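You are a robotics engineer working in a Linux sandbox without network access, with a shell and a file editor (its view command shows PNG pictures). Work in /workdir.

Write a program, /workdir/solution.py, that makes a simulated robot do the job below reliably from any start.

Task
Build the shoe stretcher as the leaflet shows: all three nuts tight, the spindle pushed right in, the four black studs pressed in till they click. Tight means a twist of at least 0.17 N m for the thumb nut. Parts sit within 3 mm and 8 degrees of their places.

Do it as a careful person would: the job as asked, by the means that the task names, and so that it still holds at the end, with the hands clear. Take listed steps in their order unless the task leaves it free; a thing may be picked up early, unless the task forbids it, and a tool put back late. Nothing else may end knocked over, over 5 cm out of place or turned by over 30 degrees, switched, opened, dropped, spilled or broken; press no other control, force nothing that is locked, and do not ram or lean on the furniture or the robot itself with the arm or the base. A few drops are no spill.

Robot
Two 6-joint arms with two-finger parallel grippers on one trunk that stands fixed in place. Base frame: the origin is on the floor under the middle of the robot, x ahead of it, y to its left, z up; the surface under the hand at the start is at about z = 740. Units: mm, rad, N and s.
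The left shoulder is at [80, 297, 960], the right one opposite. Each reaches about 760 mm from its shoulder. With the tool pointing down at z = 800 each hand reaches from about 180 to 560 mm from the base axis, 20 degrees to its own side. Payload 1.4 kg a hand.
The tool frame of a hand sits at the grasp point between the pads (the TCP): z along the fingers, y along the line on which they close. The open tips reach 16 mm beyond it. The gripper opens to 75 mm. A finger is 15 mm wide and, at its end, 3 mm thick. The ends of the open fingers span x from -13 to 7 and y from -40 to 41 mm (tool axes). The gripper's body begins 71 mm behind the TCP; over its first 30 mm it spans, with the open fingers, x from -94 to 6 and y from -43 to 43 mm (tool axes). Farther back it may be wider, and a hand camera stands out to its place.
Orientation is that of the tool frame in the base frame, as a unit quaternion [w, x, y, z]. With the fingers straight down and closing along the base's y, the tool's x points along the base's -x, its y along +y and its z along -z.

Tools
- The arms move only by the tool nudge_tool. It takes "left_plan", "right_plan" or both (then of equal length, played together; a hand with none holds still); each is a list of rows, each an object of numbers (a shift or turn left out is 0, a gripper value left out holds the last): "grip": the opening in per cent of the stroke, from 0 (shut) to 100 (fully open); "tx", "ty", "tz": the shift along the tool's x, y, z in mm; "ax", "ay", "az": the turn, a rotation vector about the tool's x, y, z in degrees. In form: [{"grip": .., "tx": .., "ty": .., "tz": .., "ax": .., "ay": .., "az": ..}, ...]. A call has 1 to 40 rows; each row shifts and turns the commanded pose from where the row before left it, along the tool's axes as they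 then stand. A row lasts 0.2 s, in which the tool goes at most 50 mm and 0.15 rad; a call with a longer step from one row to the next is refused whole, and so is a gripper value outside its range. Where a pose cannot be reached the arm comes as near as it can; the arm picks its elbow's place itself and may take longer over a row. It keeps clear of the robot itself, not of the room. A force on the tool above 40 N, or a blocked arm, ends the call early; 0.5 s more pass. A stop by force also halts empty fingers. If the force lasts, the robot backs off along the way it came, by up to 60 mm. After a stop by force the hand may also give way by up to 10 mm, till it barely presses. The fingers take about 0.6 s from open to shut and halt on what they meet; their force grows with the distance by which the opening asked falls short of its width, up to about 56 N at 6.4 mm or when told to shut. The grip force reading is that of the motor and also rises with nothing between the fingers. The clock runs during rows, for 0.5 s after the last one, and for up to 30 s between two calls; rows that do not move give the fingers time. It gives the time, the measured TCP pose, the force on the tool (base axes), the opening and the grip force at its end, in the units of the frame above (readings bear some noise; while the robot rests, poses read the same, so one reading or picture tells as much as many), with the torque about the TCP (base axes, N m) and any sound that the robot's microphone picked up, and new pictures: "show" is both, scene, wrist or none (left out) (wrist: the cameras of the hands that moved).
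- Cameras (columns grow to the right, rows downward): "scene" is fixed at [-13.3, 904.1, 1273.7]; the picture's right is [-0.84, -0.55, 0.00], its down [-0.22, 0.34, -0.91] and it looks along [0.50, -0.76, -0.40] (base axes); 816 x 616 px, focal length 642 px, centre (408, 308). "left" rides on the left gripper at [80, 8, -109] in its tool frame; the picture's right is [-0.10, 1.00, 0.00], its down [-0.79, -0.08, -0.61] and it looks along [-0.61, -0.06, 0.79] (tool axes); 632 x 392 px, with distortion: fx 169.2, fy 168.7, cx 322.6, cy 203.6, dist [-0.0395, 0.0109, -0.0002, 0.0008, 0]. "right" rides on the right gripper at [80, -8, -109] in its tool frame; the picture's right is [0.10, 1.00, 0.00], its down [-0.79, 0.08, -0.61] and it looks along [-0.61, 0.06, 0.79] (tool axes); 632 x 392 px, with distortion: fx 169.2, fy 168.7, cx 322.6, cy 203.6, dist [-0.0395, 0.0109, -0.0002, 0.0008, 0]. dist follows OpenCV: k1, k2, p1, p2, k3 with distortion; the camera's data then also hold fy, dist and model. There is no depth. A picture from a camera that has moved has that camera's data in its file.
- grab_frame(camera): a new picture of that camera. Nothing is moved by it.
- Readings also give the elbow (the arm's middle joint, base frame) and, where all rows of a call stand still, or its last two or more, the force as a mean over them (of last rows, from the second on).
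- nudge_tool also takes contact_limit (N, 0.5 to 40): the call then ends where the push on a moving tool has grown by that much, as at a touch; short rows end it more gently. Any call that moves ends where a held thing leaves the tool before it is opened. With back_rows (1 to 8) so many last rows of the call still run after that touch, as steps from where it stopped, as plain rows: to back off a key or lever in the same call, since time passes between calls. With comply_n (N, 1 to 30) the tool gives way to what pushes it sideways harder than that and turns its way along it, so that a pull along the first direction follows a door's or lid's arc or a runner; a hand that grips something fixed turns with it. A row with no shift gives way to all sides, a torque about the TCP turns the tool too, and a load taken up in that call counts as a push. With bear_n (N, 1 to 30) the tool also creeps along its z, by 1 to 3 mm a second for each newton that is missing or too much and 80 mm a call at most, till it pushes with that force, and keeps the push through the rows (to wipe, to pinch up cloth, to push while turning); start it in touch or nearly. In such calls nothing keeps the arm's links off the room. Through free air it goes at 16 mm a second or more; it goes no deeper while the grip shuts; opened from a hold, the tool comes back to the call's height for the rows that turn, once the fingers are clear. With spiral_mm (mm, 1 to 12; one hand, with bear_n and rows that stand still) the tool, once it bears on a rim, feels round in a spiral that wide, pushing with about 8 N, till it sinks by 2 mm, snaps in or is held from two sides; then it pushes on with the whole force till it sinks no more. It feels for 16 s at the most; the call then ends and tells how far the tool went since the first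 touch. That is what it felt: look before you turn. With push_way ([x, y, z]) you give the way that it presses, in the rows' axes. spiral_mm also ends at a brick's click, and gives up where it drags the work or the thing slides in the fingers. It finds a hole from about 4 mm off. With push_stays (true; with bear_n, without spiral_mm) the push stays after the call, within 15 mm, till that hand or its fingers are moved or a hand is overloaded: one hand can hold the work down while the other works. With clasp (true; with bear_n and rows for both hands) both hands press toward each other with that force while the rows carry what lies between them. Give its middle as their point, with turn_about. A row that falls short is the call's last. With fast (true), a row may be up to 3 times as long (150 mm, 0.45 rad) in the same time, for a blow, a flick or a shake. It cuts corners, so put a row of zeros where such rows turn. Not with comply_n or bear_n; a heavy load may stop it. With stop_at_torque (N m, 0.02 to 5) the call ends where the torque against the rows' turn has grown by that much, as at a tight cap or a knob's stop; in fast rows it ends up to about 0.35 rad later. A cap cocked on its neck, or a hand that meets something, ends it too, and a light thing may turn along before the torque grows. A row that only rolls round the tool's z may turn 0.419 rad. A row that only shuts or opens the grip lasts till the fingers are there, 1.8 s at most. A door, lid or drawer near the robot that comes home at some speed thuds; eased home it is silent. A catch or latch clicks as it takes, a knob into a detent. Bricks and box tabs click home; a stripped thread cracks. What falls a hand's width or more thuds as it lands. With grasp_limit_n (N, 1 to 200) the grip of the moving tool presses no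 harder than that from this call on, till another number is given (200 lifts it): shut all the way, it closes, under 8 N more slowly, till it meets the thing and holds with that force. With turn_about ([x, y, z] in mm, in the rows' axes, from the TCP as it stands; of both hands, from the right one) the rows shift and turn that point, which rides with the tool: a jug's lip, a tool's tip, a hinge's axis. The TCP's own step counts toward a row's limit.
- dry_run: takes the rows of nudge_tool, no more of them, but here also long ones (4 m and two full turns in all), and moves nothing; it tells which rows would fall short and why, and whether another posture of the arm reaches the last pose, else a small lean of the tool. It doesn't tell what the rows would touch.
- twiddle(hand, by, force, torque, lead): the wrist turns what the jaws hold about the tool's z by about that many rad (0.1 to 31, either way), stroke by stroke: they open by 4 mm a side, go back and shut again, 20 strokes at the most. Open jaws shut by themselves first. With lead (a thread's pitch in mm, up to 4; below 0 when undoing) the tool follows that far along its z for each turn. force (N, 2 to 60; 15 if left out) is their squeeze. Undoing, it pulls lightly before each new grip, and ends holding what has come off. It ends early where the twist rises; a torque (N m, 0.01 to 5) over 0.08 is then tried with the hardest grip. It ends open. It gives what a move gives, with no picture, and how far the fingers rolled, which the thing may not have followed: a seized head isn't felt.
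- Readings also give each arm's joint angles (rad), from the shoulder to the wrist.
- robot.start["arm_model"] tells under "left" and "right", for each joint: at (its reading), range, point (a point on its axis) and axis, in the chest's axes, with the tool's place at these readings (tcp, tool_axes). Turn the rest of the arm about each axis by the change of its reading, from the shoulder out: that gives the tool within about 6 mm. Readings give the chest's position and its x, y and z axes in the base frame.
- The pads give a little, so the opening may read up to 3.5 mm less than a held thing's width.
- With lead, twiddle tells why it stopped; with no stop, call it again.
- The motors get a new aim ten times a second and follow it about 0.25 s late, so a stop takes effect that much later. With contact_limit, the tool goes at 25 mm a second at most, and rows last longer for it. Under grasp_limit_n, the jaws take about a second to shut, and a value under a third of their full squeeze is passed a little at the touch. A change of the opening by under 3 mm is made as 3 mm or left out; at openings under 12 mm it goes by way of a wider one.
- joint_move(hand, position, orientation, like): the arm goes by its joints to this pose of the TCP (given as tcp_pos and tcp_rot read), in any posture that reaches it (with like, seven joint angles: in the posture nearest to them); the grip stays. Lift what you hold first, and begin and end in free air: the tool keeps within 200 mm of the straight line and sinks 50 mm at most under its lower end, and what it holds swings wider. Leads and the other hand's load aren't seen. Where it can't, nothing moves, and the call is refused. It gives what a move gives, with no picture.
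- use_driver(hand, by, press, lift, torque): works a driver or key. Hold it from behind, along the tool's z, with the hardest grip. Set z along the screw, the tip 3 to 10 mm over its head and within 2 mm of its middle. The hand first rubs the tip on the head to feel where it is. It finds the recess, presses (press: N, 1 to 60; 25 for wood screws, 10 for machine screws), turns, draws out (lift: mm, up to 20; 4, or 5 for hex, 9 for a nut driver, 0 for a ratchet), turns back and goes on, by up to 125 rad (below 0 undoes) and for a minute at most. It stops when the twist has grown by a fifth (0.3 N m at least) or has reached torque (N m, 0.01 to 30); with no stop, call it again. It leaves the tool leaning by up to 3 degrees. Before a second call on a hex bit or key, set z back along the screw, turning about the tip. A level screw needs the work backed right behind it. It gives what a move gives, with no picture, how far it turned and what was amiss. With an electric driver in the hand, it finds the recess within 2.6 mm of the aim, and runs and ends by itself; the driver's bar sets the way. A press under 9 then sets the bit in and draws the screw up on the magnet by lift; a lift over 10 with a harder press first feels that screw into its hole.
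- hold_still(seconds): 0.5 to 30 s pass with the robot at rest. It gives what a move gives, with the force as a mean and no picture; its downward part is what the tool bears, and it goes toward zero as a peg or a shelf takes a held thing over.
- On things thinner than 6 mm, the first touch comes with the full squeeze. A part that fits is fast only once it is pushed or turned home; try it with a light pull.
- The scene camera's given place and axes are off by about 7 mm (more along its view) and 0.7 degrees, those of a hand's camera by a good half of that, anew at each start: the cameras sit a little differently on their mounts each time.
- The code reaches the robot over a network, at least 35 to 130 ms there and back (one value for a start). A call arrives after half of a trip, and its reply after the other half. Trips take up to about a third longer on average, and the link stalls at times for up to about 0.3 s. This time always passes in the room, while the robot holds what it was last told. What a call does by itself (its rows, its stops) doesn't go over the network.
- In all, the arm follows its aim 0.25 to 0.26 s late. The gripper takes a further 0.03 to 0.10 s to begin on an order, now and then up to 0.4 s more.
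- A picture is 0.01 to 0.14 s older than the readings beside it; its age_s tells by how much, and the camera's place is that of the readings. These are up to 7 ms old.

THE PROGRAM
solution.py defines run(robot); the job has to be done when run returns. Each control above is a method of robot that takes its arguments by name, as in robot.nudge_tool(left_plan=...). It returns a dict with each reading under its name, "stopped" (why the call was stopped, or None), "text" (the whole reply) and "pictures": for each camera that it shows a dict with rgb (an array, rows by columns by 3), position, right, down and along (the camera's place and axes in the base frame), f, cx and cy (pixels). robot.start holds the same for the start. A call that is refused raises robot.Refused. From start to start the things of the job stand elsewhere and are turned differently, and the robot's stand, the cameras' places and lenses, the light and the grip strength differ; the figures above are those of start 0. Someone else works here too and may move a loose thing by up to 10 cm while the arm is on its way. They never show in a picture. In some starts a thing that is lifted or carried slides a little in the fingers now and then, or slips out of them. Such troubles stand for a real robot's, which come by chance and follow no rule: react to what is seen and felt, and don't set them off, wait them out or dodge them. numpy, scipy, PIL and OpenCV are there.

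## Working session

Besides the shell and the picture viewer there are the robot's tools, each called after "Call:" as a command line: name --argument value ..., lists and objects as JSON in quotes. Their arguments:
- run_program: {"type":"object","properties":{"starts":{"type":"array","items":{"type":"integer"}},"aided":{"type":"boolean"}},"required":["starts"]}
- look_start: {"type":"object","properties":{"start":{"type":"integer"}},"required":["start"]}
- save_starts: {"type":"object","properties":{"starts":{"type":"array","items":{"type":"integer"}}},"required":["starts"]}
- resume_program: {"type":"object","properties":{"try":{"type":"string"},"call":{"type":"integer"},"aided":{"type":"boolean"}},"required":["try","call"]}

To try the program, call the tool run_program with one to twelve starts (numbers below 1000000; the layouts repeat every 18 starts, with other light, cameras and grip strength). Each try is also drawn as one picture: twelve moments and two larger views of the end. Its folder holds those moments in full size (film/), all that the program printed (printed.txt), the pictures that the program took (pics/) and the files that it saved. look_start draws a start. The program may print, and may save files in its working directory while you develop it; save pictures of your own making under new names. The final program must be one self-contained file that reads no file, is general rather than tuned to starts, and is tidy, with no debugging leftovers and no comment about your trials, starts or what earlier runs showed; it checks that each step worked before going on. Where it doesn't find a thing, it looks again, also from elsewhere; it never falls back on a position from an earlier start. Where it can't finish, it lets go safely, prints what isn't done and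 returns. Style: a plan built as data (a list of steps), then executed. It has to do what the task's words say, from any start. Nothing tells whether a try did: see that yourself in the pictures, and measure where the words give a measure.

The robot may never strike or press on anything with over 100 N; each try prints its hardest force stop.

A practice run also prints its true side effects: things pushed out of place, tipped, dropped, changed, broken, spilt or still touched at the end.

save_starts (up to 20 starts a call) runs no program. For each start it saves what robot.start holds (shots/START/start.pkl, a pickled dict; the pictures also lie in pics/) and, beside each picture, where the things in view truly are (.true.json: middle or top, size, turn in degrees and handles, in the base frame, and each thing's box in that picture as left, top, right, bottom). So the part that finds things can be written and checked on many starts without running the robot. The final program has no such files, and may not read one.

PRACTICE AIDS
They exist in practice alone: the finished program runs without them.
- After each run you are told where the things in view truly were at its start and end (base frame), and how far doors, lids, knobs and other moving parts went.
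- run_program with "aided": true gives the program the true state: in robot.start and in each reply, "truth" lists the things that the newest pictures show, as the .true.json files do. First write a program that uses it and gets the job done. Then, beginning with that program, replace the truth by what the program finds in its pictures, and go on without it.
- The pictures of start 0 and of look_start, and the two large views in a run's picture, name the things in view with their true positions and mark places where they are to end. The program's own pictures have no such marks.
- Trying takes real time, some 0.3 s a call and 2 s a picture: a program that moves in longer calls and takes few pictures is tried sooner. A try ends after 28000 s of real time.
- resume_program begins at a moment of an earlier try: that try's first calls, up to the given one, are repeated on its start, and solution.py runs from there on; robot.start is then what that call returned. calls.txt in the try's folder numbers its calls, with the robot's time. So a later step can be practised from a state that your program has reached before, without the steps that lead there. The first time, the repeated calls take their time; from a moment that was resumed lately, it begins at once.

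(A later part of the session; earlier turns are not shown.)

```bash
cd /workdir; cat src/p4_world.py
```

```text
# ---------------------------------------------------------------- what is known

def on_table(T, degrees, mm):
    """The covariance, in the axes of T, of sliding and turning on a level surface."""
    M = np.kron(np.eye(2), T[:3, :3].T)
    return M @ scatter((0.02, 0.02, degrees), (mm, mm, 0.03)) @ M.T


class Thing:
    """A part or fixture. Its holder is a hand, the frame or, on the table, None."""

    def __init__(self, world, kind, T, doubt, holder=None):
        self.world, self.kind, self.shape = world, kind, SHAPES[kind]
        self.slot = world.spare.pop() if world.spare else world.reserve(6)
        self.score, self.credit, self.nearest = 0.0, 0.0, np.inf
        self.place(T, doubt, holder)
        world.things.append(self)

    def place(self, T, doubt, holder=None):
        self.holder, self.local = holder, inverse(holder.pose()) @ T if holder else T
        self.world.doubt[self.slot, :] = self.world.doubt[:, self.slot] = 0
        self.unsettle(doubt)

    def unsettle(self, doubt):
        self.world.doubt[self.slot, self.slot] += doubt

    def pose(self):
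        return self.holder.pose() @ self.local if self.holder else self.local

    def riders(self):
        return [thing for thing in self.world.things if thing.holder is self]

    def load(self):
        return [(rider.kind, rider.local) for rider in self.riders()]

    def middle(self):
        return carry(self.pose(), self.shape.middle)

    def sway(self):
        """How the thing moves with each unknown of the world."""
        J = self.holder.sway() if self.holder else np.zeros((6, len(self.world.doubt)))
        J[:, self.slot] += twist_map(self.pose())
        return J

    def play(self, degrees, mm):
        """The covariance of the ways in which it may have been moved."""
        if isinstance(self.holder, Arm):
            return scatter(degrees, mm / 2)
        return scatter(degrees / 4, mm / 4) if self.holder else on_table(self.pose(), degrees, mm)


class Arm:
    """An arm's readings, and the calibration that turns them into the true pose of its tool."""

    SPREAD = np.r_[[1.2 * DEG] * 5, 2.5 * DEG, [2.0] * 3, [0.25 * DEG] * 3, [1.0] * 3, np.array([0.1, 0.3, 0.4]) * DEG]
    SAG_JOINTS, SAG = (1, 3, 4), np.array([0.06, 0.45, 0.85]) * DEG
    SLACK = scatter(0.13, 0.45)

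    def __init__(self, world, name):
        self.world, self.name, self.side = world, name, SIDES[name]
        self.slot, self.slack = world.reserve(len(self.SPREAD)), world.reserve(6)
        world.doubt[self.slot, self.slot] = np.diag(self.SPREAD ** 2)
        world.doubt[self.slack, self.slack] = self.SLACK
        self.reading, self.opening, self.mount, self.tone, self.known = None, 75.0, None, None, None

    def read(self, reply):
        w, x, y, z = reply[f"{self.name}_tcp_rot"]
        reading = pose(reply[f"{self.name}_tcp_pos"], Rotation.from_quat([x, y, z, w]).as_matrix())
        if self.reading is not None:
            mm, degrees = gap_between(self.reading, reading)
            keep, world = np.exp(-0.15 * np.sqrt(mm + 3 * degrees)), self.world
            world.errors[self.slack] *= keep
            world.doubt[self.slack, :] *= keep
            world.doubt[:, self.slack] *= keep
            world.doubt[self.slack, self.slack] += (1 - keep ** 2) * self.SLACK
        self.reading, self.opening, self.known = reading, reply[f"{self.name}_gripper_width"], None
        self.force = np.array(reply[f"{self.name}_force"], float)
        self.torque = np.array(reply[f"{self.name}_ft_torque"], float)

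    def _terms(self, q):
        """The stand's pose, the joints' errors, the tool's offset and the levers of the hand's weight."""
        errors, frames = self.world.errors[self.slot], arm_chain(self.side, q)
        tilt = np.r_[self.world.errors[self.world.tilt], 0]
        stand = shift(*errors[6:9]) @ spin(tilt, 1 / DEG, arm_base(0))
        weight = carry(frames[5], -70 * Z)
        levers = np.array([np.cross(Z, weight - frames[j][:3, 3]) @ frames[j][:3, int(j < 4)] / 100
                           for j in self.SAG_JOINTS])
        offsets = errors[:6].copy()
        offsets[list(self.SAG_JOINTS)] += levers * (self.SAG + errors[15:])
        return stand, offsets, nudge(errors[9:15] + self.world.errors[self.slack]), levers

    def pose(self):
        if self.known is None:
            q = arm_joints(self.side, self.reading)
            stand, offsets, tool, levers = self._terms(q)
            frames = [stand @ F for F in arm_chain(self.side, q + offsets)]
            T, J = frames[6] @ tool, np.zeros((6, len(self.world.doubt)))
            joints = np.array([twist_map(F)[:, axis] for F, axis in zip(frames, (2, 1, 1, 1, 0, 2))]).T
            J[:, self.world.tilt] = twist_map(pose(arm_base(0)))[:, :2]
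            J[:, self.slot] = np.c_[joints, np.eye(6)[:, 3:], twist_map(T), joints[:, self.SAG_JOINTS] * levers]
            J[:, self.slack] = twist_map(T)
            self.known = T, J
        return self.known[0]

    def pose_for(self, reading):
        """Where the tool truly is when the arm reads so."""
        q = arm_joints(self.side, reading)
        stand, offsets, tool, _ = self._terms(q)
        return stand @ arm_chain(self.side, q + offsets)[6] @ tool

    def sway(self):
        self.pose()
        return self.known[1].copy()

    def reading_for(self, T):
        """What the arm reads when its tool truly is at T."""
        stand, offsets, tool, _ = self._terms(arm_joints(self.side, T))
        return arm_chain(self.side, arm_joints(self.side, inverse(stand) @ T @ inverse(tool)) - offsets)[6]

    def bodies(self, T=None):
        T = self.pose() if T is None else T
        return [(FINGERS[s], T @ shift(y=s * self.opening / 2)) for s in FINGERS] + [(PALM, T)]

    def find_mount(self, picture):
        """Where the camera sits on the hand, from the outline of the open fingers."""
        view = View(picture)
        view.pose = inverse(self.reading) @ view.pose
        level = np.log(view.image).mean(2)
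        view.colours = np.dstack([level < np.median(level[330:380, 300:350]) + 0.45] * HOLE).astype(np.float32)
        *fingers, palm = self.bodies(np.eye(4))
        both = Shape([(carry(T, corners), BLACK) for shape, T in fingers for corners in shape.corners], crease=179)
        lever = twist_map(view.pose)
        doubt = lever @ scatter(0.25, 3.5) @ lever.T
        T = view.search(view.outline(both, np.eye(4), [palm]), np.eye(4), doubt)
        self.mount = inverse(view.refine(both, T, doubt, [palm], (3, 2, 1.5, 1.5))) @ view.pose


class World:
    """A Kalman filter over the errors of both arms and the poses of all things."""

    MATCH, FIND = 0.5, 0.55

    def __init__(self):
        self.errors, self.doubt, self.spare = np.zeros(0), np.zeros((0, 0)), []
        self.arms, self.things, self.loads, self.lost = [], [], dict(HOLDERS), []
        self.tilt = self.reserve(2)
        self.doubt[self.tilt, self.tilt] = np.eye(2) * DEG ** 2

    def reserve(self, count):
        self.errors, self.doubt = np.pad(self.errors, (0, count)), np.pad(self.doubt, (0, count))
        for arm in self.arms:
            arm.known = None
        return slice(len(self.errors) - count, len(self.errors))

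    def named(self, kind):
        return [thing for thing in self.things if thing.kind == kind]

    def forget(self, thing):
        if thing.kind in HOLDERS and len(self.named(thing.kind)) == 1:
            self.loads[thing.kind] = thing.load()
        for rider in thing.riders():
            self.forget(rider)
        self.things.remove(thing)
        self.spare.append(thing.slot)

    def lose(self, thing):
        """Forgets a thing, and notes where to look for it."""
        self.lost.append(thing.middle())
        self.forget(thing)

    def bodies(self, but=None):
        return [(thing.shape, thing.pose()) for thing in self.things if not but or but not in (thing, thing.holder)]

    def screens(self, but=None):
        return [body for arm in self.arms for body in arm.bodies()] + self.bodies(but)

    def view(self, arm, picture):
        view = View(picture)
        view.pose = arm.pose() @ arm.mount
        if arm.tone is None:
            arm.tone = view.table_tone()
        view.sort_colours(arm.tone)
        return view

    def track(self, arm, view, thing, plays=(3, 10)):
        """Fits a thing to a picture and learns from it. True: seen; False: not there; None: out of sight."""
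        T, screens, shape = thing.pose(), self.screens(thing), thing.shape.laden(thing.load())
        outline = view.outline(shape, T, screens)
        if outline.rim.sum() < 12:
            return None
        J = twist_map(inverse(T)) @ (thing.sway() - arm.sway())
        best = (0, T, 0)
        for play, search in [(0, False), (0, True)] + [(thing.play(size, size), True) for size in plays]:
            doubt = 2 * J @ self.doubt @ J.T + play + scatter(0.15, 0.2)
            found = view.refine(shape, view.search(outline, T, doubt) if search else T, doubt, screens)
            score = view.agreement(view.outline(shape, found, screens))
            if score > best[0] + 0.03:
                best = (score, found, play)
            if score > self.MATCH + 0.2:
                break
        thing.score, found, play = best
        if thing.score < self.MATCH:
            return False
        thing.unsettle(play)
        self.learn_laden(arm, view, thing, found)
        return True

    def choose(self, arm, view, thing, poses, doubt):
        """Puts a thing at that one of the poses which the picture bears out best; False if it bears out none."""
        screens, shape = self.screens(thing), thing.shape.laden(thing.load())
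        fits = [view.refine(shape, view.search(view.outline(shape, T, screens), T, doubt, 4, 150), doubt, screens)
                for T in poses]
        scores = [view.agreement(view.outline(shape, T, screens)) for T in fits]
        best = int(np.argmax(scores - 0.03 * (np.arange(len(fits)) > 0)))
        thing.score = scores[best]
        if thing.score > self.MATCH:
            thing.place(poses[best], doubt, thing.holder)
            self.learn_laden(arm, view, thing, fits[best])
        return thing.score > self.MATCH

    def learn_laden(self, arm, view, thing, found):
        """Learns from a thing and from the best seen of those that ride on it."""
        if not thing.riders():
            return self.learn(arm, view, thing, found)
        moved, fits = found @ inverse(thing.pose()), []
        for member in [thing, *thing.riders()]:
            screens = [body for a in self.arms for body in a.bodies()]
            screens += [(t.shape, moved @ t.pose() if thing in (t, t.holder) else t.pose())
                        for t in self.things if t is not member]
            T = view.refine(member.shape, moved @ member.pose(), scatter(0.4, 0.5), screens, (1.5, 1.5))
            outline = view.outline(member.shape, T, screens)
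            if view.agreement(outline) > self.MATCH:
                fits.append((-outline.rim.sum(), len(fits), member, inverse(view.pose) @ T))
        for _, _, member, seen in sorted(fits)[:4]:
            self.learn(arm, view, member, view.pose @ seen)

    def learn(self, arm, view, thing, found):
        """Takes in that the picture shows a thing at the pose found."""
        T, shape = thing.pose(), thing.shape
        J = twist_map(inverse(T)) @ (thing.sway() - arm.sway())
        pixel = norm(T[:3, 3] - view.pose[:3, 3]) / view.focal[0]
        screens = self.screens(thing) + [(rider.shape, found @ rider.local) for rider in thing.riders()]
        H, g = view.evidence(view.outline(shape, found, screens), 1.5, found)
        soften = np.linalg.inv(np.eye(6) + H @ scatter(0.2 * pixel / shape.radius / DEG, 0.1 * pixel))
        H, g = soften @ H, soften @ (g + H @ move_of(inverse(T) @ found))
        expected = J @ self.doubt @ J.T
        gain = np.linalg.inv(np.eye(6) + H @ expected)
        if (gain @ g) @ expected @ (gain @ g) > 30:
            thing.unsettle(thing.play(3, 3))
            gain = np.linalg.inv(np.eye(6) + H @ J @ self.doubt @ J.T)
        reach = self.doubt @ J.T
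        self.doubt -= reach @ gain @ H @ reach.T
        self.doubt = (self.doubt + self.doubt.T) / 2
        change = reach @ gain @ g
        self.errors += change
        for other in self.things:
            other.local = other.local @ nudge(change[other.slot])
        for other in self.arms:
            other.known = None
        view.pose = arm.pose() @ arm.mount

    def observe(self, arm, view, kinds, fallen=False, area=None):
        """Follows the known things in a picture, corrects those of these kinds that were mistaken, adds new ones."""
        def distance(T):
            return norm(T[:3, 3] - view.pose[:3, 3])

        def rate(thing, score):
            thing.credit = 0.7 * thing.credit + (score - 0.42) * min(1.5, 300 / distance(thing.pose()))
            if score > self.FIND:
                thing.nearest = min(thing.nearest, distance(thing.pose()))

        for thing in sorted(self.things, key=lambda t: distance(t.pose()) / t.shape.radius):
            thing.score = 0.0
            if thing.kind in LOOKS and distance(thing.pose()) < 600 and not thing.holder:
                seen = self.track(arm, view, thing, ())
                if seen or (seen is False and view.share_shown(thing.shape, thing.pose(), self.screens(thing)) > 0.8):
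                    rate(thing, thing.score)
        open_to_doubt = [t for t in self.things if t.kind in kinds and not t.holder and (
            t.score < self.MATCH or (t.kind not in HOLDERS and distance(t.pose()) < 1.1 * t.nearest))]
        settled = [t for t in self.things if t not in open_to_doubt and t.holder not in open_to_doubt]
        for score, kind, guess, found in list(self.discover(arm, view, kinds, settled, fallen, area)):
            shape = SHAPES[kind]
            rivals = [t for t in open_to_doubt if t in self.things and norm(t.middle() - carry(found, shape.middle)) < 22]
            same = [t for t in rivals if t.kind == kind and t.score > self.MATCH
                    and gap_between(shape.alike(found, t.pose()), t.pose())[1] < 15]
            if same or any(score < t.score + 0.04 or (distance(found) > 1.3 * t.nearest and t.credit > score - 0.42)
                           for t in rivals):
                continue
            for rival in rivals:
                self.forget(rival)
            thing = Thing(self, kind, guess, on_table(guess, 30, 50) + scatter(4, 1) * (guess[2, 2] < 0.99))
            for load, place in self.loads.get(kind, ()):
                Thing(self, load, guess @ place, scatter(0.5, 0.6), thing)
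            self.learn(arm, view, thing, found)
            rate(thing, score)
        for kind in kinds:
            ranked = sorted(self.named(kind), key=lambda t: (not t.holder, -t.credit))
            for k, thing in enumerate(ranked):
                if not thing.holder and (k >= COUNTS[kind] or thing.credit < -0.15):
                    self.forget(thing)

    def discover(self, arm, view, kinds, settled, fallen=False, area=None):
        """What the picture shows of these kinds besides the settled things: score, kind, first guess and fit."""
        screens = [body for a in self.arms for body in a.bodies()] + [(t.shape, t.pose()) for t in settled]
        shapes = {kind: SHAPES[kind].laden(self.loads.get(kind)) for kind in kinds}
        for colour in sorted({LOOKS[kind][0] for kind in kinds}):
            akin = {WOOD: (BRASS, 0.9), BRASS: (WOOD, 0.75), BLUE: (WOOD, bool(self.loads["frame"]))}.get(colour, (0, 0))
            field = view.colours[..., colour] + akin[1] * view.colours[..., akin[0]]
            field = 2 * field - 1 + sum(view.colours[..., c] for c in (BLACK, RED) if c != colour)
            for _ in range(2):
                free = 1 - cv2.dilate(paint([p for body in screens for p in view.patches(*body)], view.size), None)
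                before = len(screens)
                for blob in view.blobs(colour, free, area):
                    fits = [(*self.try_out(arm, view, shape, T, screens), kind, T) for kind, shape in shapes.items()
                            if LOOKS[kind][0] == colour
                            for T in view.best_guesses(kind, shape, fallen, field * free, blob)]
                    score, T, kind, guess = max(fits, key=lambda fit: fit[0], default=(0, 0, 0, 0))
                    if score > self.FIND and all(norm(S[:3, 3] - T[:3, 3]) > 18 for _, S in screens):
                        screens.append((shapes[kind], T))
                        yield score, kind, guess, T
                if len(screens) == before:
                    break

    def try_out(self, arm, view, shape, guess, screens):
        J = twist_map(inverse(guess)) @ arm.sway()
        doubt = J @ self.doubt @ J.T + on_table(guess, 5, 0.03 * shape.radius + 2)
        doubt += scatter(0.15, 0.2) if guess[2, 2] > 0.99 else scatter(4, 0.5)
        T = view.refine(shape, view.search(view.outline(shape, guess, screens), guess, doubt, 4, 150), doubt, screens)
        score = view.agreement(view.outline(shape, T, screens))
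        return score * min(1, view.share_shown(shape, T, screens) + 0.3), T
```

```bash
cd /workdir; cat src/p6_plan.py; cat src/hook.py
```

```text
# ---------------------------------------------------------------- planning

FINGER_PROBES = np.vstack([thin(FINGERS[1].points[FINGERS[1].points[:, 2] > -8], 5), thin(FINGERS[1].points, 16)])
BODY_PROBES = np.vstack([PALM.vertices, CAMERA.vertices, thin(np.vstack([PALM.points, CAMERA.points]), 36)])
PAD_PROBES = np.array([(x, 0, z) for z in range(-12, 16, 3) for x in np.linspace(7, -6.7 - 0.75 * (14.5 - z), 5)])
JOINT_MARGIN = np.array([0.1, 0.1, 0.15, 0.06, 0.06, 0.1])
HOVER, STOP_COST = 45, 2.0


def finger_probes(opening):
    one = FINGER_PROBES + np.asarray(opening)[..., None, None] * Y / 2
    return np.concatenate([one, one * (1, -1, 1)], axis=-2)


def carry_each(poses, points):
    return points @ poses[..., :3, :3].swapaxes(-1, -2) + poses[..., None, :3, 3]


class Terrain:
    """Height maps of the work area: as it is, and widened by a small and a large margin."""

    def __init__(self, bodies):
        chart = relief(bodies)
        self.charts = [chart, widen(chart, 2.5), widen(chart, 10)]

    def depth(self, margin, poses, points):
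        """How far the points, carried by each of the poses, reach into the terrain."""
        points = carry_each(poses, points)
        return (lookup(self.charts[margin], points) - points[..., 2]).max(-1)

    def cost(self, margin, tools, openings):
        """Infinite where the hand would touch something, and small where it would come close."""
        fingers = finger_probes(openings)
        blocked = (self.depth(margin, tools, fingers) > 0) | (self.depth(2, tools, BODY_PROBES) > -3)
        return np.where(blocked, np.inf, 0.4 * (self.depth(margin + 1, tools, fingers) > 0))


def reach_cost(arm, tools):
    """Infinite where the arm cannot take the tool, and small where a joint is near its limit."""
    q = arm_joints(arm.side, tools) - arm.world.errors[arm.slot][:6]
    slack = np.minimum(q - JOINT_LOW, JOINT_HIGH - q) - JOINT_MARGIN
    return np.where(slack.min(-1) < 0, np.inf, 0.5 * (np.clip(1 - slack / 0.25, 0, 1) ** 2).sum(-1))


@dataclass
class Pinch:
    """Where the fingers can close on a part: the point between them, and the direction in which they close."""
    point: tuple
    across: np.ndarray
    width: float
    cost: float = 0.0
    fits: bool = True


def toe_pinches(side):
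    return [Pinch((-52, 0.5 * side, 19), Y, 24.1), Pinch((-58, -0.3 * side, 25), Y, 22.4, 0.5),
            Pinch((-9, 4.3 * side, 25), Y, 27.7, 0.8, False), Pinch((22, -0.5 * side, 17), Y, 40.7, 0.4, False),
            Pinch((44, -4 * side, 11), Y, 33.8, 1.5, False)]


PINCHES = {
    "frame": [Pinch((27, 0, 40), Y, 53.8), Pinch((-3, 0, 3.3), Y, 17.9), Pinch((-50, 0, 3.3), Y, 17.9, 1.0)]
    + [Pinch((27, y, 40), spin(Z, yaw)[:3, 0], 5.8, 1.0) for y in (24, -24) for yaw in range(0, 180, 30)],
    "left toe": toe_pinches(1),
    "right toe": toe_pinches(-1),
    "heel": [Pinch((0, 0, 20), X, 35.2), Pinch((6, 0, 20), Y, 49.2, 0.3)],
    "wedge": [Pinch((-5, 0, 34.2), Y, 23.6), Pinch((-5, 0, 24), Y, 23.6, 0, False), Pinch((0, 0, 24), X, 26.5, 0.5, False)],
    "bearing": [Pinch((0, 0, 26.6), Y, 19.6), Pinch((0, 0, 26.6), X, 21.6, 0.3),
                Pinch((0, 0, 15), Y, 19.6, 0, False), Pinch((0, 0, 15), X, 21.6, 0, False)],
    "link": [Pinch((0, 0, 3), X, 23.6), Pinch((0, 0, 3), Y, 63.8, 0.8)],
    "nut": [Pinch((0, 0, 10.5), Y, 22.6)],
    "stud": [Pinch((0, 0, 14), Y, 15.6)],
    "spindle": [Pinch((-15, 0, -2), Y, 7.7), Pinch((20, 0, -2), Y, 7.7, 0.5, False),
                Pinch((60, 0, -2), Y, 7.7, 1.5, False)],
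}
HANDLE = Pinch((-104, 0, -5), Y, 24.4)
GRIP = [("tool", float, (4, 4)), ("square", float, (4, 4)), ("width", float), ("cost", float), ("fits", bool)]
SKEWS = list(itertools.product(range(-45, 46, 15), range(-30, 31, 15)))


def combine(*choices):
    """All products of one pose from each list of (pose, cost) choices, with the sums of their costs."""
    poses, costs = np.eye(4)[None], np.zeros(1)
    for options in choices:
        poses = (poses[:, None] @ np.array([T for T, _ in options])).reshape(-1, 4, 4)
        costs = np.add.outer(costs, [cost for _, cost in options]).ravel()
    return poses, costs


def grips_on(kind, pinches, tilts=range(-180, 180, 15), skews=((0, 0),)):
    """Tool poses in a part's axes. A skewed grip is turned and leant off the square one that it closes to."""
    shape, grips = SHAPES[kind], []
    twins = shape.twins()[:12] if shape.axis is Z else shape.twins() if shape.axis is X else [np.eye(4)]
    rest = ([(spin(Z, 0), 0), (spin(Z, 180), 0)], [(shift(z=-10), 0), (shift(z=-13.5), 0.6)])
    tilts = [(spin(Y, tilt), 0) for tilt in tilts]
    for pinch in pinches:
        at = [(twin @ pose(pinch.point), pinch.cost) for twin in twins]
        facing = [(pose(turn=Rotation.align_vectors([pinch.across], [Y])[0].as_matrix()) @ DOWN, 0)]
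        square, _ = combine(at, facing, tilts, *rest)
        pads = carry_each(square, np.vstack([PAD_PROBES + s * (pinch.width / 2 + 1.5) * Y for s in (1, -1)]))
        free = ~np.any([(pads @ planes[:, :3].T + planes[:, 3]).max(-1).min(-1) < 0 for planes in shape.planes], axis=0)
        for yaw, lean in skews:
            tools, costs = combine(at, [(spin(Z, yaw), (yaw / 25) ** 2)], facing, tilts,
                                   [(spin(X, lean), (lean / 15) ** 2)], *rest)
            grips += [(tools[k], square[k], pinch.width, costs[k], pinch.fits) for k in np.flatnonzero(free)]
    return np.rec.array(grips, dtype=GRIP)


class Routes:
    """The ways to bring a thing to a goal, at once or by way of stops on the table.

    A goal is a list of poses that the thing passes in one grip; without goals, any stop will do that leaves it upright.
    """

    def __init__(self, job, thing, goals, grips=None):
        self.job, self.thing, self.goals = job, thing, goals
        self.terrain = job.terrain(but=thing)
        self.grips = grips_on(thing.kind, PINCHES[thing.kind]) if grips is None else grips

    def costs(self, T, grips, terrain, margin, spare, strict=30):
        """For each hand and each grip, the cost of holding the thing at a pose."""
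        tools = T @ grips.tool
        slant = np.arccos(np.clip(-tools[:, 2, 2], -1, 1)) / DEG
        costs = np.full((2, len(tools)), np.inf)
        use = np.flatnonzero(slant < 66)
        for k, hand in enumerate(self.job.hands):
            costs[k, use] = np.maximum(reach_cost(hand, tools[use]), reach_cost(hand, shift(z=30) @ tools[use]))
        use = np.flatnonzero(np.isfinite(costs).any(0))
        costs[:, use] += terrain.cost(margin, tools[use], np.minimum(grips.width[use] + spare, 75))
        return costs + 0.5 * (slant / strict) ** 2

    def to_goals(self, grips):
        """For each goal, hand and grip, the cost of finishing there."""
        if not self.goals:
            return np.full((1, 2, len(grips)), np.inf)
        strict = 30 if self.thing.kind == "frame" else 15
        costs = [np.max([self.costs(T, grips, self.terrain, 0, 7, strict) for T in goal], axis=0) for goal in self.goals]
        return np.where(grips.fits, costs, np.inf)

    def to_stops(self, grips):
        return np.array([self.costs(T, grips, self.terrain, 1, 14) for T in self.stops]) + self.stop_costs[:, None, None]

    @cached_property
    def free_places(self):
        shape, ups = self.thing.shape, LOOKS[self.thing.kind][1]
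        if self.thing.kind != "stud" and self.thing.pose()[2, :3] @ ups[0] > 0.8:
            ups = ups[:1]
        room = np.minimum(room_in((self.terrain.charts[0] <= TABLE) & ~self.job.reserved), self.job.table - 15)
        spots, places = np.mgrid[260:540:10, -330:331:10].reshape(2, -1).T, []
        for (k, up), yaw in itertools.product(enumerate(ups), range(0, 360, 30)):
            rest = spin(Z, yaw) @ shape.lying(up)
            clear = lookup(room, spots[:, None] + thin(carry(rest, shape.probes)[:, :2], 8)).min(1)
            for anchor in ((420, 220), (420, -220), (340, 0)):
                best = np.argmax(np.minimum(clear, 40) - 0.15 * norm(spots - anchor) - 99 * (clear < 10))
                if clear[best] >= 10:
                    places.append((shift(*spots[best], TABLE) @ rest, max(0, 1 - clear[best] / 35), k == 0))
        if not places:
            raise Trouble(f"there is no free place for the {self.thing.kind}")
        return [np.array(column) for column in zip(*places)]

    stops = property(lambda self: self.free_places[0])
    stop_costs = property(lambda self: self.free_places[1])

    @cached_property
    def onward(self):
        """For each stop, the cost from there on; for each hand and grip, the same while it holds the thing."""
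        at_stops, holding = self.to_stops(self.grips), self.to_goals(self.grips).min(0)
        for _ in range(3):
            from_stop = (at_stops + holding + self.grips.cost).min((1, 2)) + STOP_COST
            from_stop[self.free_places[2] & (not self.goals)] = 0
            holding = np.minimum(holding, (at_stops + from_stop[:, None, None]).min(0))
        return from_stop, holding

    def first(self):
        """The hand, the grip and the opening with which to begin."""
        T, terrain = self.thing.pose(), self.job.terrain()

        def best(grips, spares, later):
            costs = np.array([self.costs(T, grips, terrain, 1, spare) + 0.25 * k for k, spare in enumerate(spares)])
            costs += later + grips.cost
            k, side, index = np.unravel_index(np.argmin(costs + self.job.whim(costs.shape[1:])), costs.shape)
            return costs[k, side, index], self.job.hands[side], grips[index], min(grips.width[index] + spares[k], 75)

        cost, *choice = best(self.grips, (24, 16, 10), self.to_goals(self.grips).min(0))
        if cost > STOP_COST:
            cost, *choice = best(self.grips, (24, 16, 10), self.onward[1])
        if np.isinf(cost) and np.isfinite(self.onward[0]).any():
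            cost, *choice = best(grips_on(self.thing.kind, PINCHES[self.thing.kind], range(-60, 61, 5), SKEWS), (50, 30), 0)
        if np.isinf(cost):
            raise Trouble(f"there is no way to bring the {self.thing.kind}")
        return choice

    def next(self, hand, grip):
        """Where to take the thing, as it now lies in the hand: a goal, or a stop with None for the goal."""
        held, side = np.rec.array([grip.item()], dtype=GRIP), self.job.hands.index(hand)
        held.tool[0] = inverse(self.thing.local)
        direct = self.to_goals(held)[:, side, 0]
        if direct.min() > STOP_COST:
            by_stop = self.to_stops(held)[:, side, 0] + self.onward[0]
            if by_stop.min() < direct.min():
                return None, self.stops[by_stop.argmin()]
        if np.isinf(direct.min()):
            raise Trouble(f"there is nowhere to take the {self.thing.kind}")
        return self.goals[direct.argmin()], None
TR=open('trace.txt','a',buffering=1)
def tr(*a): print(*a,file=TR)
class Tap:
    def __init__(s,robot):
        s.robot=robot; s.start=robot.start; s.Refused=robot.Refused; s.n=0; s.last=robot.start; s.truth=list(robot.start.get('truth',[])); s.replay=getattr(robot,'__dict__',{}).get('replay')
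        s.f=None if s.replay else open('log.pk','wb'); s.dump('start',{},robot.start)
    def dump(s,name,k,r):
        if s.f:
            r=dict(r); r['pictures']={c:{**p,'rgb':cv2.imencode('.png',np.asarray(p['rgb']),[16,1])[1]} for c,p in (r.get('pictures') or {}).items()}
            pickle.dump((s.n,name,k,r),s.f); s.f.flush()
    def __getattr__(s,name):
        def f(**k):
            try: r=getattr(s.robot,name)(**k)
            except s.Refused as e:
                s.n+=1; tr(f'#{s.n} REFUSED',name,e); s.dump(name,k,{'refused':str(e)}); raise
            s.n+=1; s.dump(name,k,r)
            if 'left_tcp_pos' in r: s.last=r
            if r.get('truth'): s.truth=r['truth']
            ex=[l for l in r['text'].split('\n') if l.strip() and not any(l.startswith(k) for k in ['t:','left_','right_','chest','left joints allow','right joints allow'])]
            if ex and name!='grab_frame': tr('#%d'%s.n,name,' | '.join(ex)[:200])
            return r
        return f
def N(b): return '#%d'%(b.hands[0].robot.n if hasattr(b,'hands') else b.robot.n)
def wrap(cls,name,before=None,after=None):
    old=getattr(cls,name)
    def f(s,*a,**k):
        if before: before(s,*a,**k)
        r=old(s,*a,**k)
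        if after: after(s,r,*a,**k)
        return r
    setattr(cls,name,f)
def overlay(h,view):
    w=h.world
    if os.environ.get('NOV'): return
    os.makedirs('v',exist_ok=True)
    cv2.imwrite('v/%04d.jpg'%h.robot.n,drawview(view,[(t.shape,t.pose()) for t in w.things if t.kind!='leaflet' and norm(t.middle()-view.pose[:3,3])<600],2,[b for a in w.arms for b in a.bodies()])[:560],[1,88])
def hstate(h): return f'F{h.force.round()} Mz{h.torque[2]:.2f} w{h.opening:.1f} lag{h.aim[:3,3]-h.reading[:3,3]}'
VIEWS=bool(os.environ.get('VIEWS'))
def _looked(h,r,*wanted):
    tr(N(h),' look',h.name[0],' '.join(f'{t.kind}:{str(o)[0]}{t.score:.2f}' for t,o in zip(wanted,r)))
    if VIEWS or False in r: overlay(h,h.view)
wrap(Hand,'look',after=_looked)
def _observed(w,r,arm,view,kinds,fallen=False,area=None):
    tr(N(arm),' observe',kinds if len(kinds)<5 else 'all',fallen,' '.join(f'{t.kind[:5]}{t.score:.2f}' for t in w.things if t.kind in kinds and not t.holder))
    if VIEWS or len(kinds)<5: overlay(arm,view)
wrap(World,'observe',after=_observed)
def _chose(w,r,arm,view,t,poses,doubt):
    tr(N(arm),' choose',t.kind,r,'%.2f'%t.score,'moved',move_of(inverse(poses[0])@t.pose())/np.repeat([DEG,1],3))
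    if VIEWS or not r: overlay(arm,view)
wrap(World,'choose',after=_chose)
wrap(World,'lose',before=lambda w,t:tr(N(w.arms[0]),' LOST',t.kind,show(t.pose())))
wrap(Routes,'first',after=lambda s,r:tr(N(r[0]),'plan',s.thing.kind,show(s.thing.pose()),r[0].name,showtool(s.thing.pose()@r[1].tool),'skew%.0f'%gap_between(r[1].tool,r[1].square)[1],'w%.0f o%.0f'%(r[1].width,r[2])))
wrap(Bench,'grasp',after=lambda b,r,h,t,g:tr(N(b),' grasped',t.kind,hstate(h),'off',(inverse(t.pose()@g.tool)@h.pose())[:3,3]))
wrap(Bench,'set_down',before=lambda b,h,T:tr(N(b),' set_down',h.load.kind,show(T)))
wrap(Bench,'choose_site',after=lambda b,r:tr(N(b),' site',show(r)))
wrap(Builder,'height_on',after=lambda b,r,h,t,s:tr(N(b),' rests',t.kind,b.offset(t,s),'frame',show(b.frame().pose())))
CUR={}
def _drove(h,r,aims,pace,opening=None,**k):
    b,seat=CUR.get('b'),CUR.get('seat')
    if pace<25 and seat and b.world.named('frame'):
        t=h.load or next((t for t in b.frame().riders() if t.kind==seat.kind and norm(b.offset(t,seat)[:2])<5),None)
        if t and t.kind==seat.kind and (norm(b.offset(t,seat)[:2])<15 or t.kind=='spindle'): tr(N(h),'   ',hstate(h),'off',b.offset(t,seat),'yaw%.0f'%yaw_of(h.pose()@DOWN))
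wrap(Hand,'drive',after=_drove)
class _P(pickle.Pickler):
    def persistent_id(s,o):
        if isinstance(o,Tap): return ('robot',)
        if isinstance(o,Shape):
            for k,v in SHAPES.items():
                if v is o: return ('shape',k)
        if isinstance(o,View): return ('none',)
        if isinstance(o,type) and globals().get(o.__name__) is o and o.__module__==Thing.__module__: return ('cls',o.__name__)
class _U(pickle.Unpickler):
    def persistent_load(s,p): return {'robot':lambda:s.robot,'shape':lambda:SHAPES[p[1]],'none':lambda:None,'cls':lambda:globals()[p[1]]}[p[0]]()
def _key(r): return '/workdir/w/ck/%.1f_%.1f_%.1f.pkl'%(r['t'],sum(r['left_tcp_pos']),sum(r['right_tcp_pos']))
def unpack(tap,name):
    u=_U(open(name,'rb')); u.robot=tap; tap.n,number,attempt,b=u.load(); return number,attempt,b
def carry_out(builder,name,operation,*details,first=0):
    tap=builder.hands[0].robot; CUR.update(b=builder,seat=details[0] if details else None)
    for builder.setbacks in range(first,ATTEMPTS):
        number=[s[0] for s in PLAN].index(name)
        tr(f'=== #{tap.n} t{tap.last["t"]:.0f} cpu{time.process_time():.0f}',name,builder.setbacks)
        if not tap.replay:
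            os.makedirs('ck',exist_ok=True)
            for fn in (_key(tap.last),'ck/%04d.pkl'%tap.n):
                with open(fn,'wb') as f: _P(f).dump((tap.n,number,builder.setbacks,builder))
        try:
            if builder.setbacks: builder.recover()
            operation(builder,*details); return True
        except Trouble as trouble:
            tr(N(builder),'SETBACK',trouble); print(N(builder),name,':',trouble)
    return False
def run(robot,ck=None):
    tap=Tap(robot); number=attempt=0
    if not ck and tap.start['t']:
        num=lambda n:np.array(os.path.basename(n)[:-4].split('_'),float)
        ck='/workdir/w/ck/'+min(os.listdir('/workdir/w/ck'),key=lambda n:np.abs(num(n)-num(_key(tap.start))).sum()); print('restored',ck[14:],_key(tap.start)[14:])
    if ck: number,attempt,builder=unpack(tap,ck)
    else: builder=Builder(tap)
    for step in PLAN[number:STOP_AT]:
        if not carry_out(builder,*step,first=attempt): print('NOT DONE from',step[0]); break
        attempt=0
    else: print('ALL DONE')
    builder.withdraw(); print('t',tap.last['t'],'calls',tap.n,'cpu',round(time.process_time()))
STOP_AT=None
```

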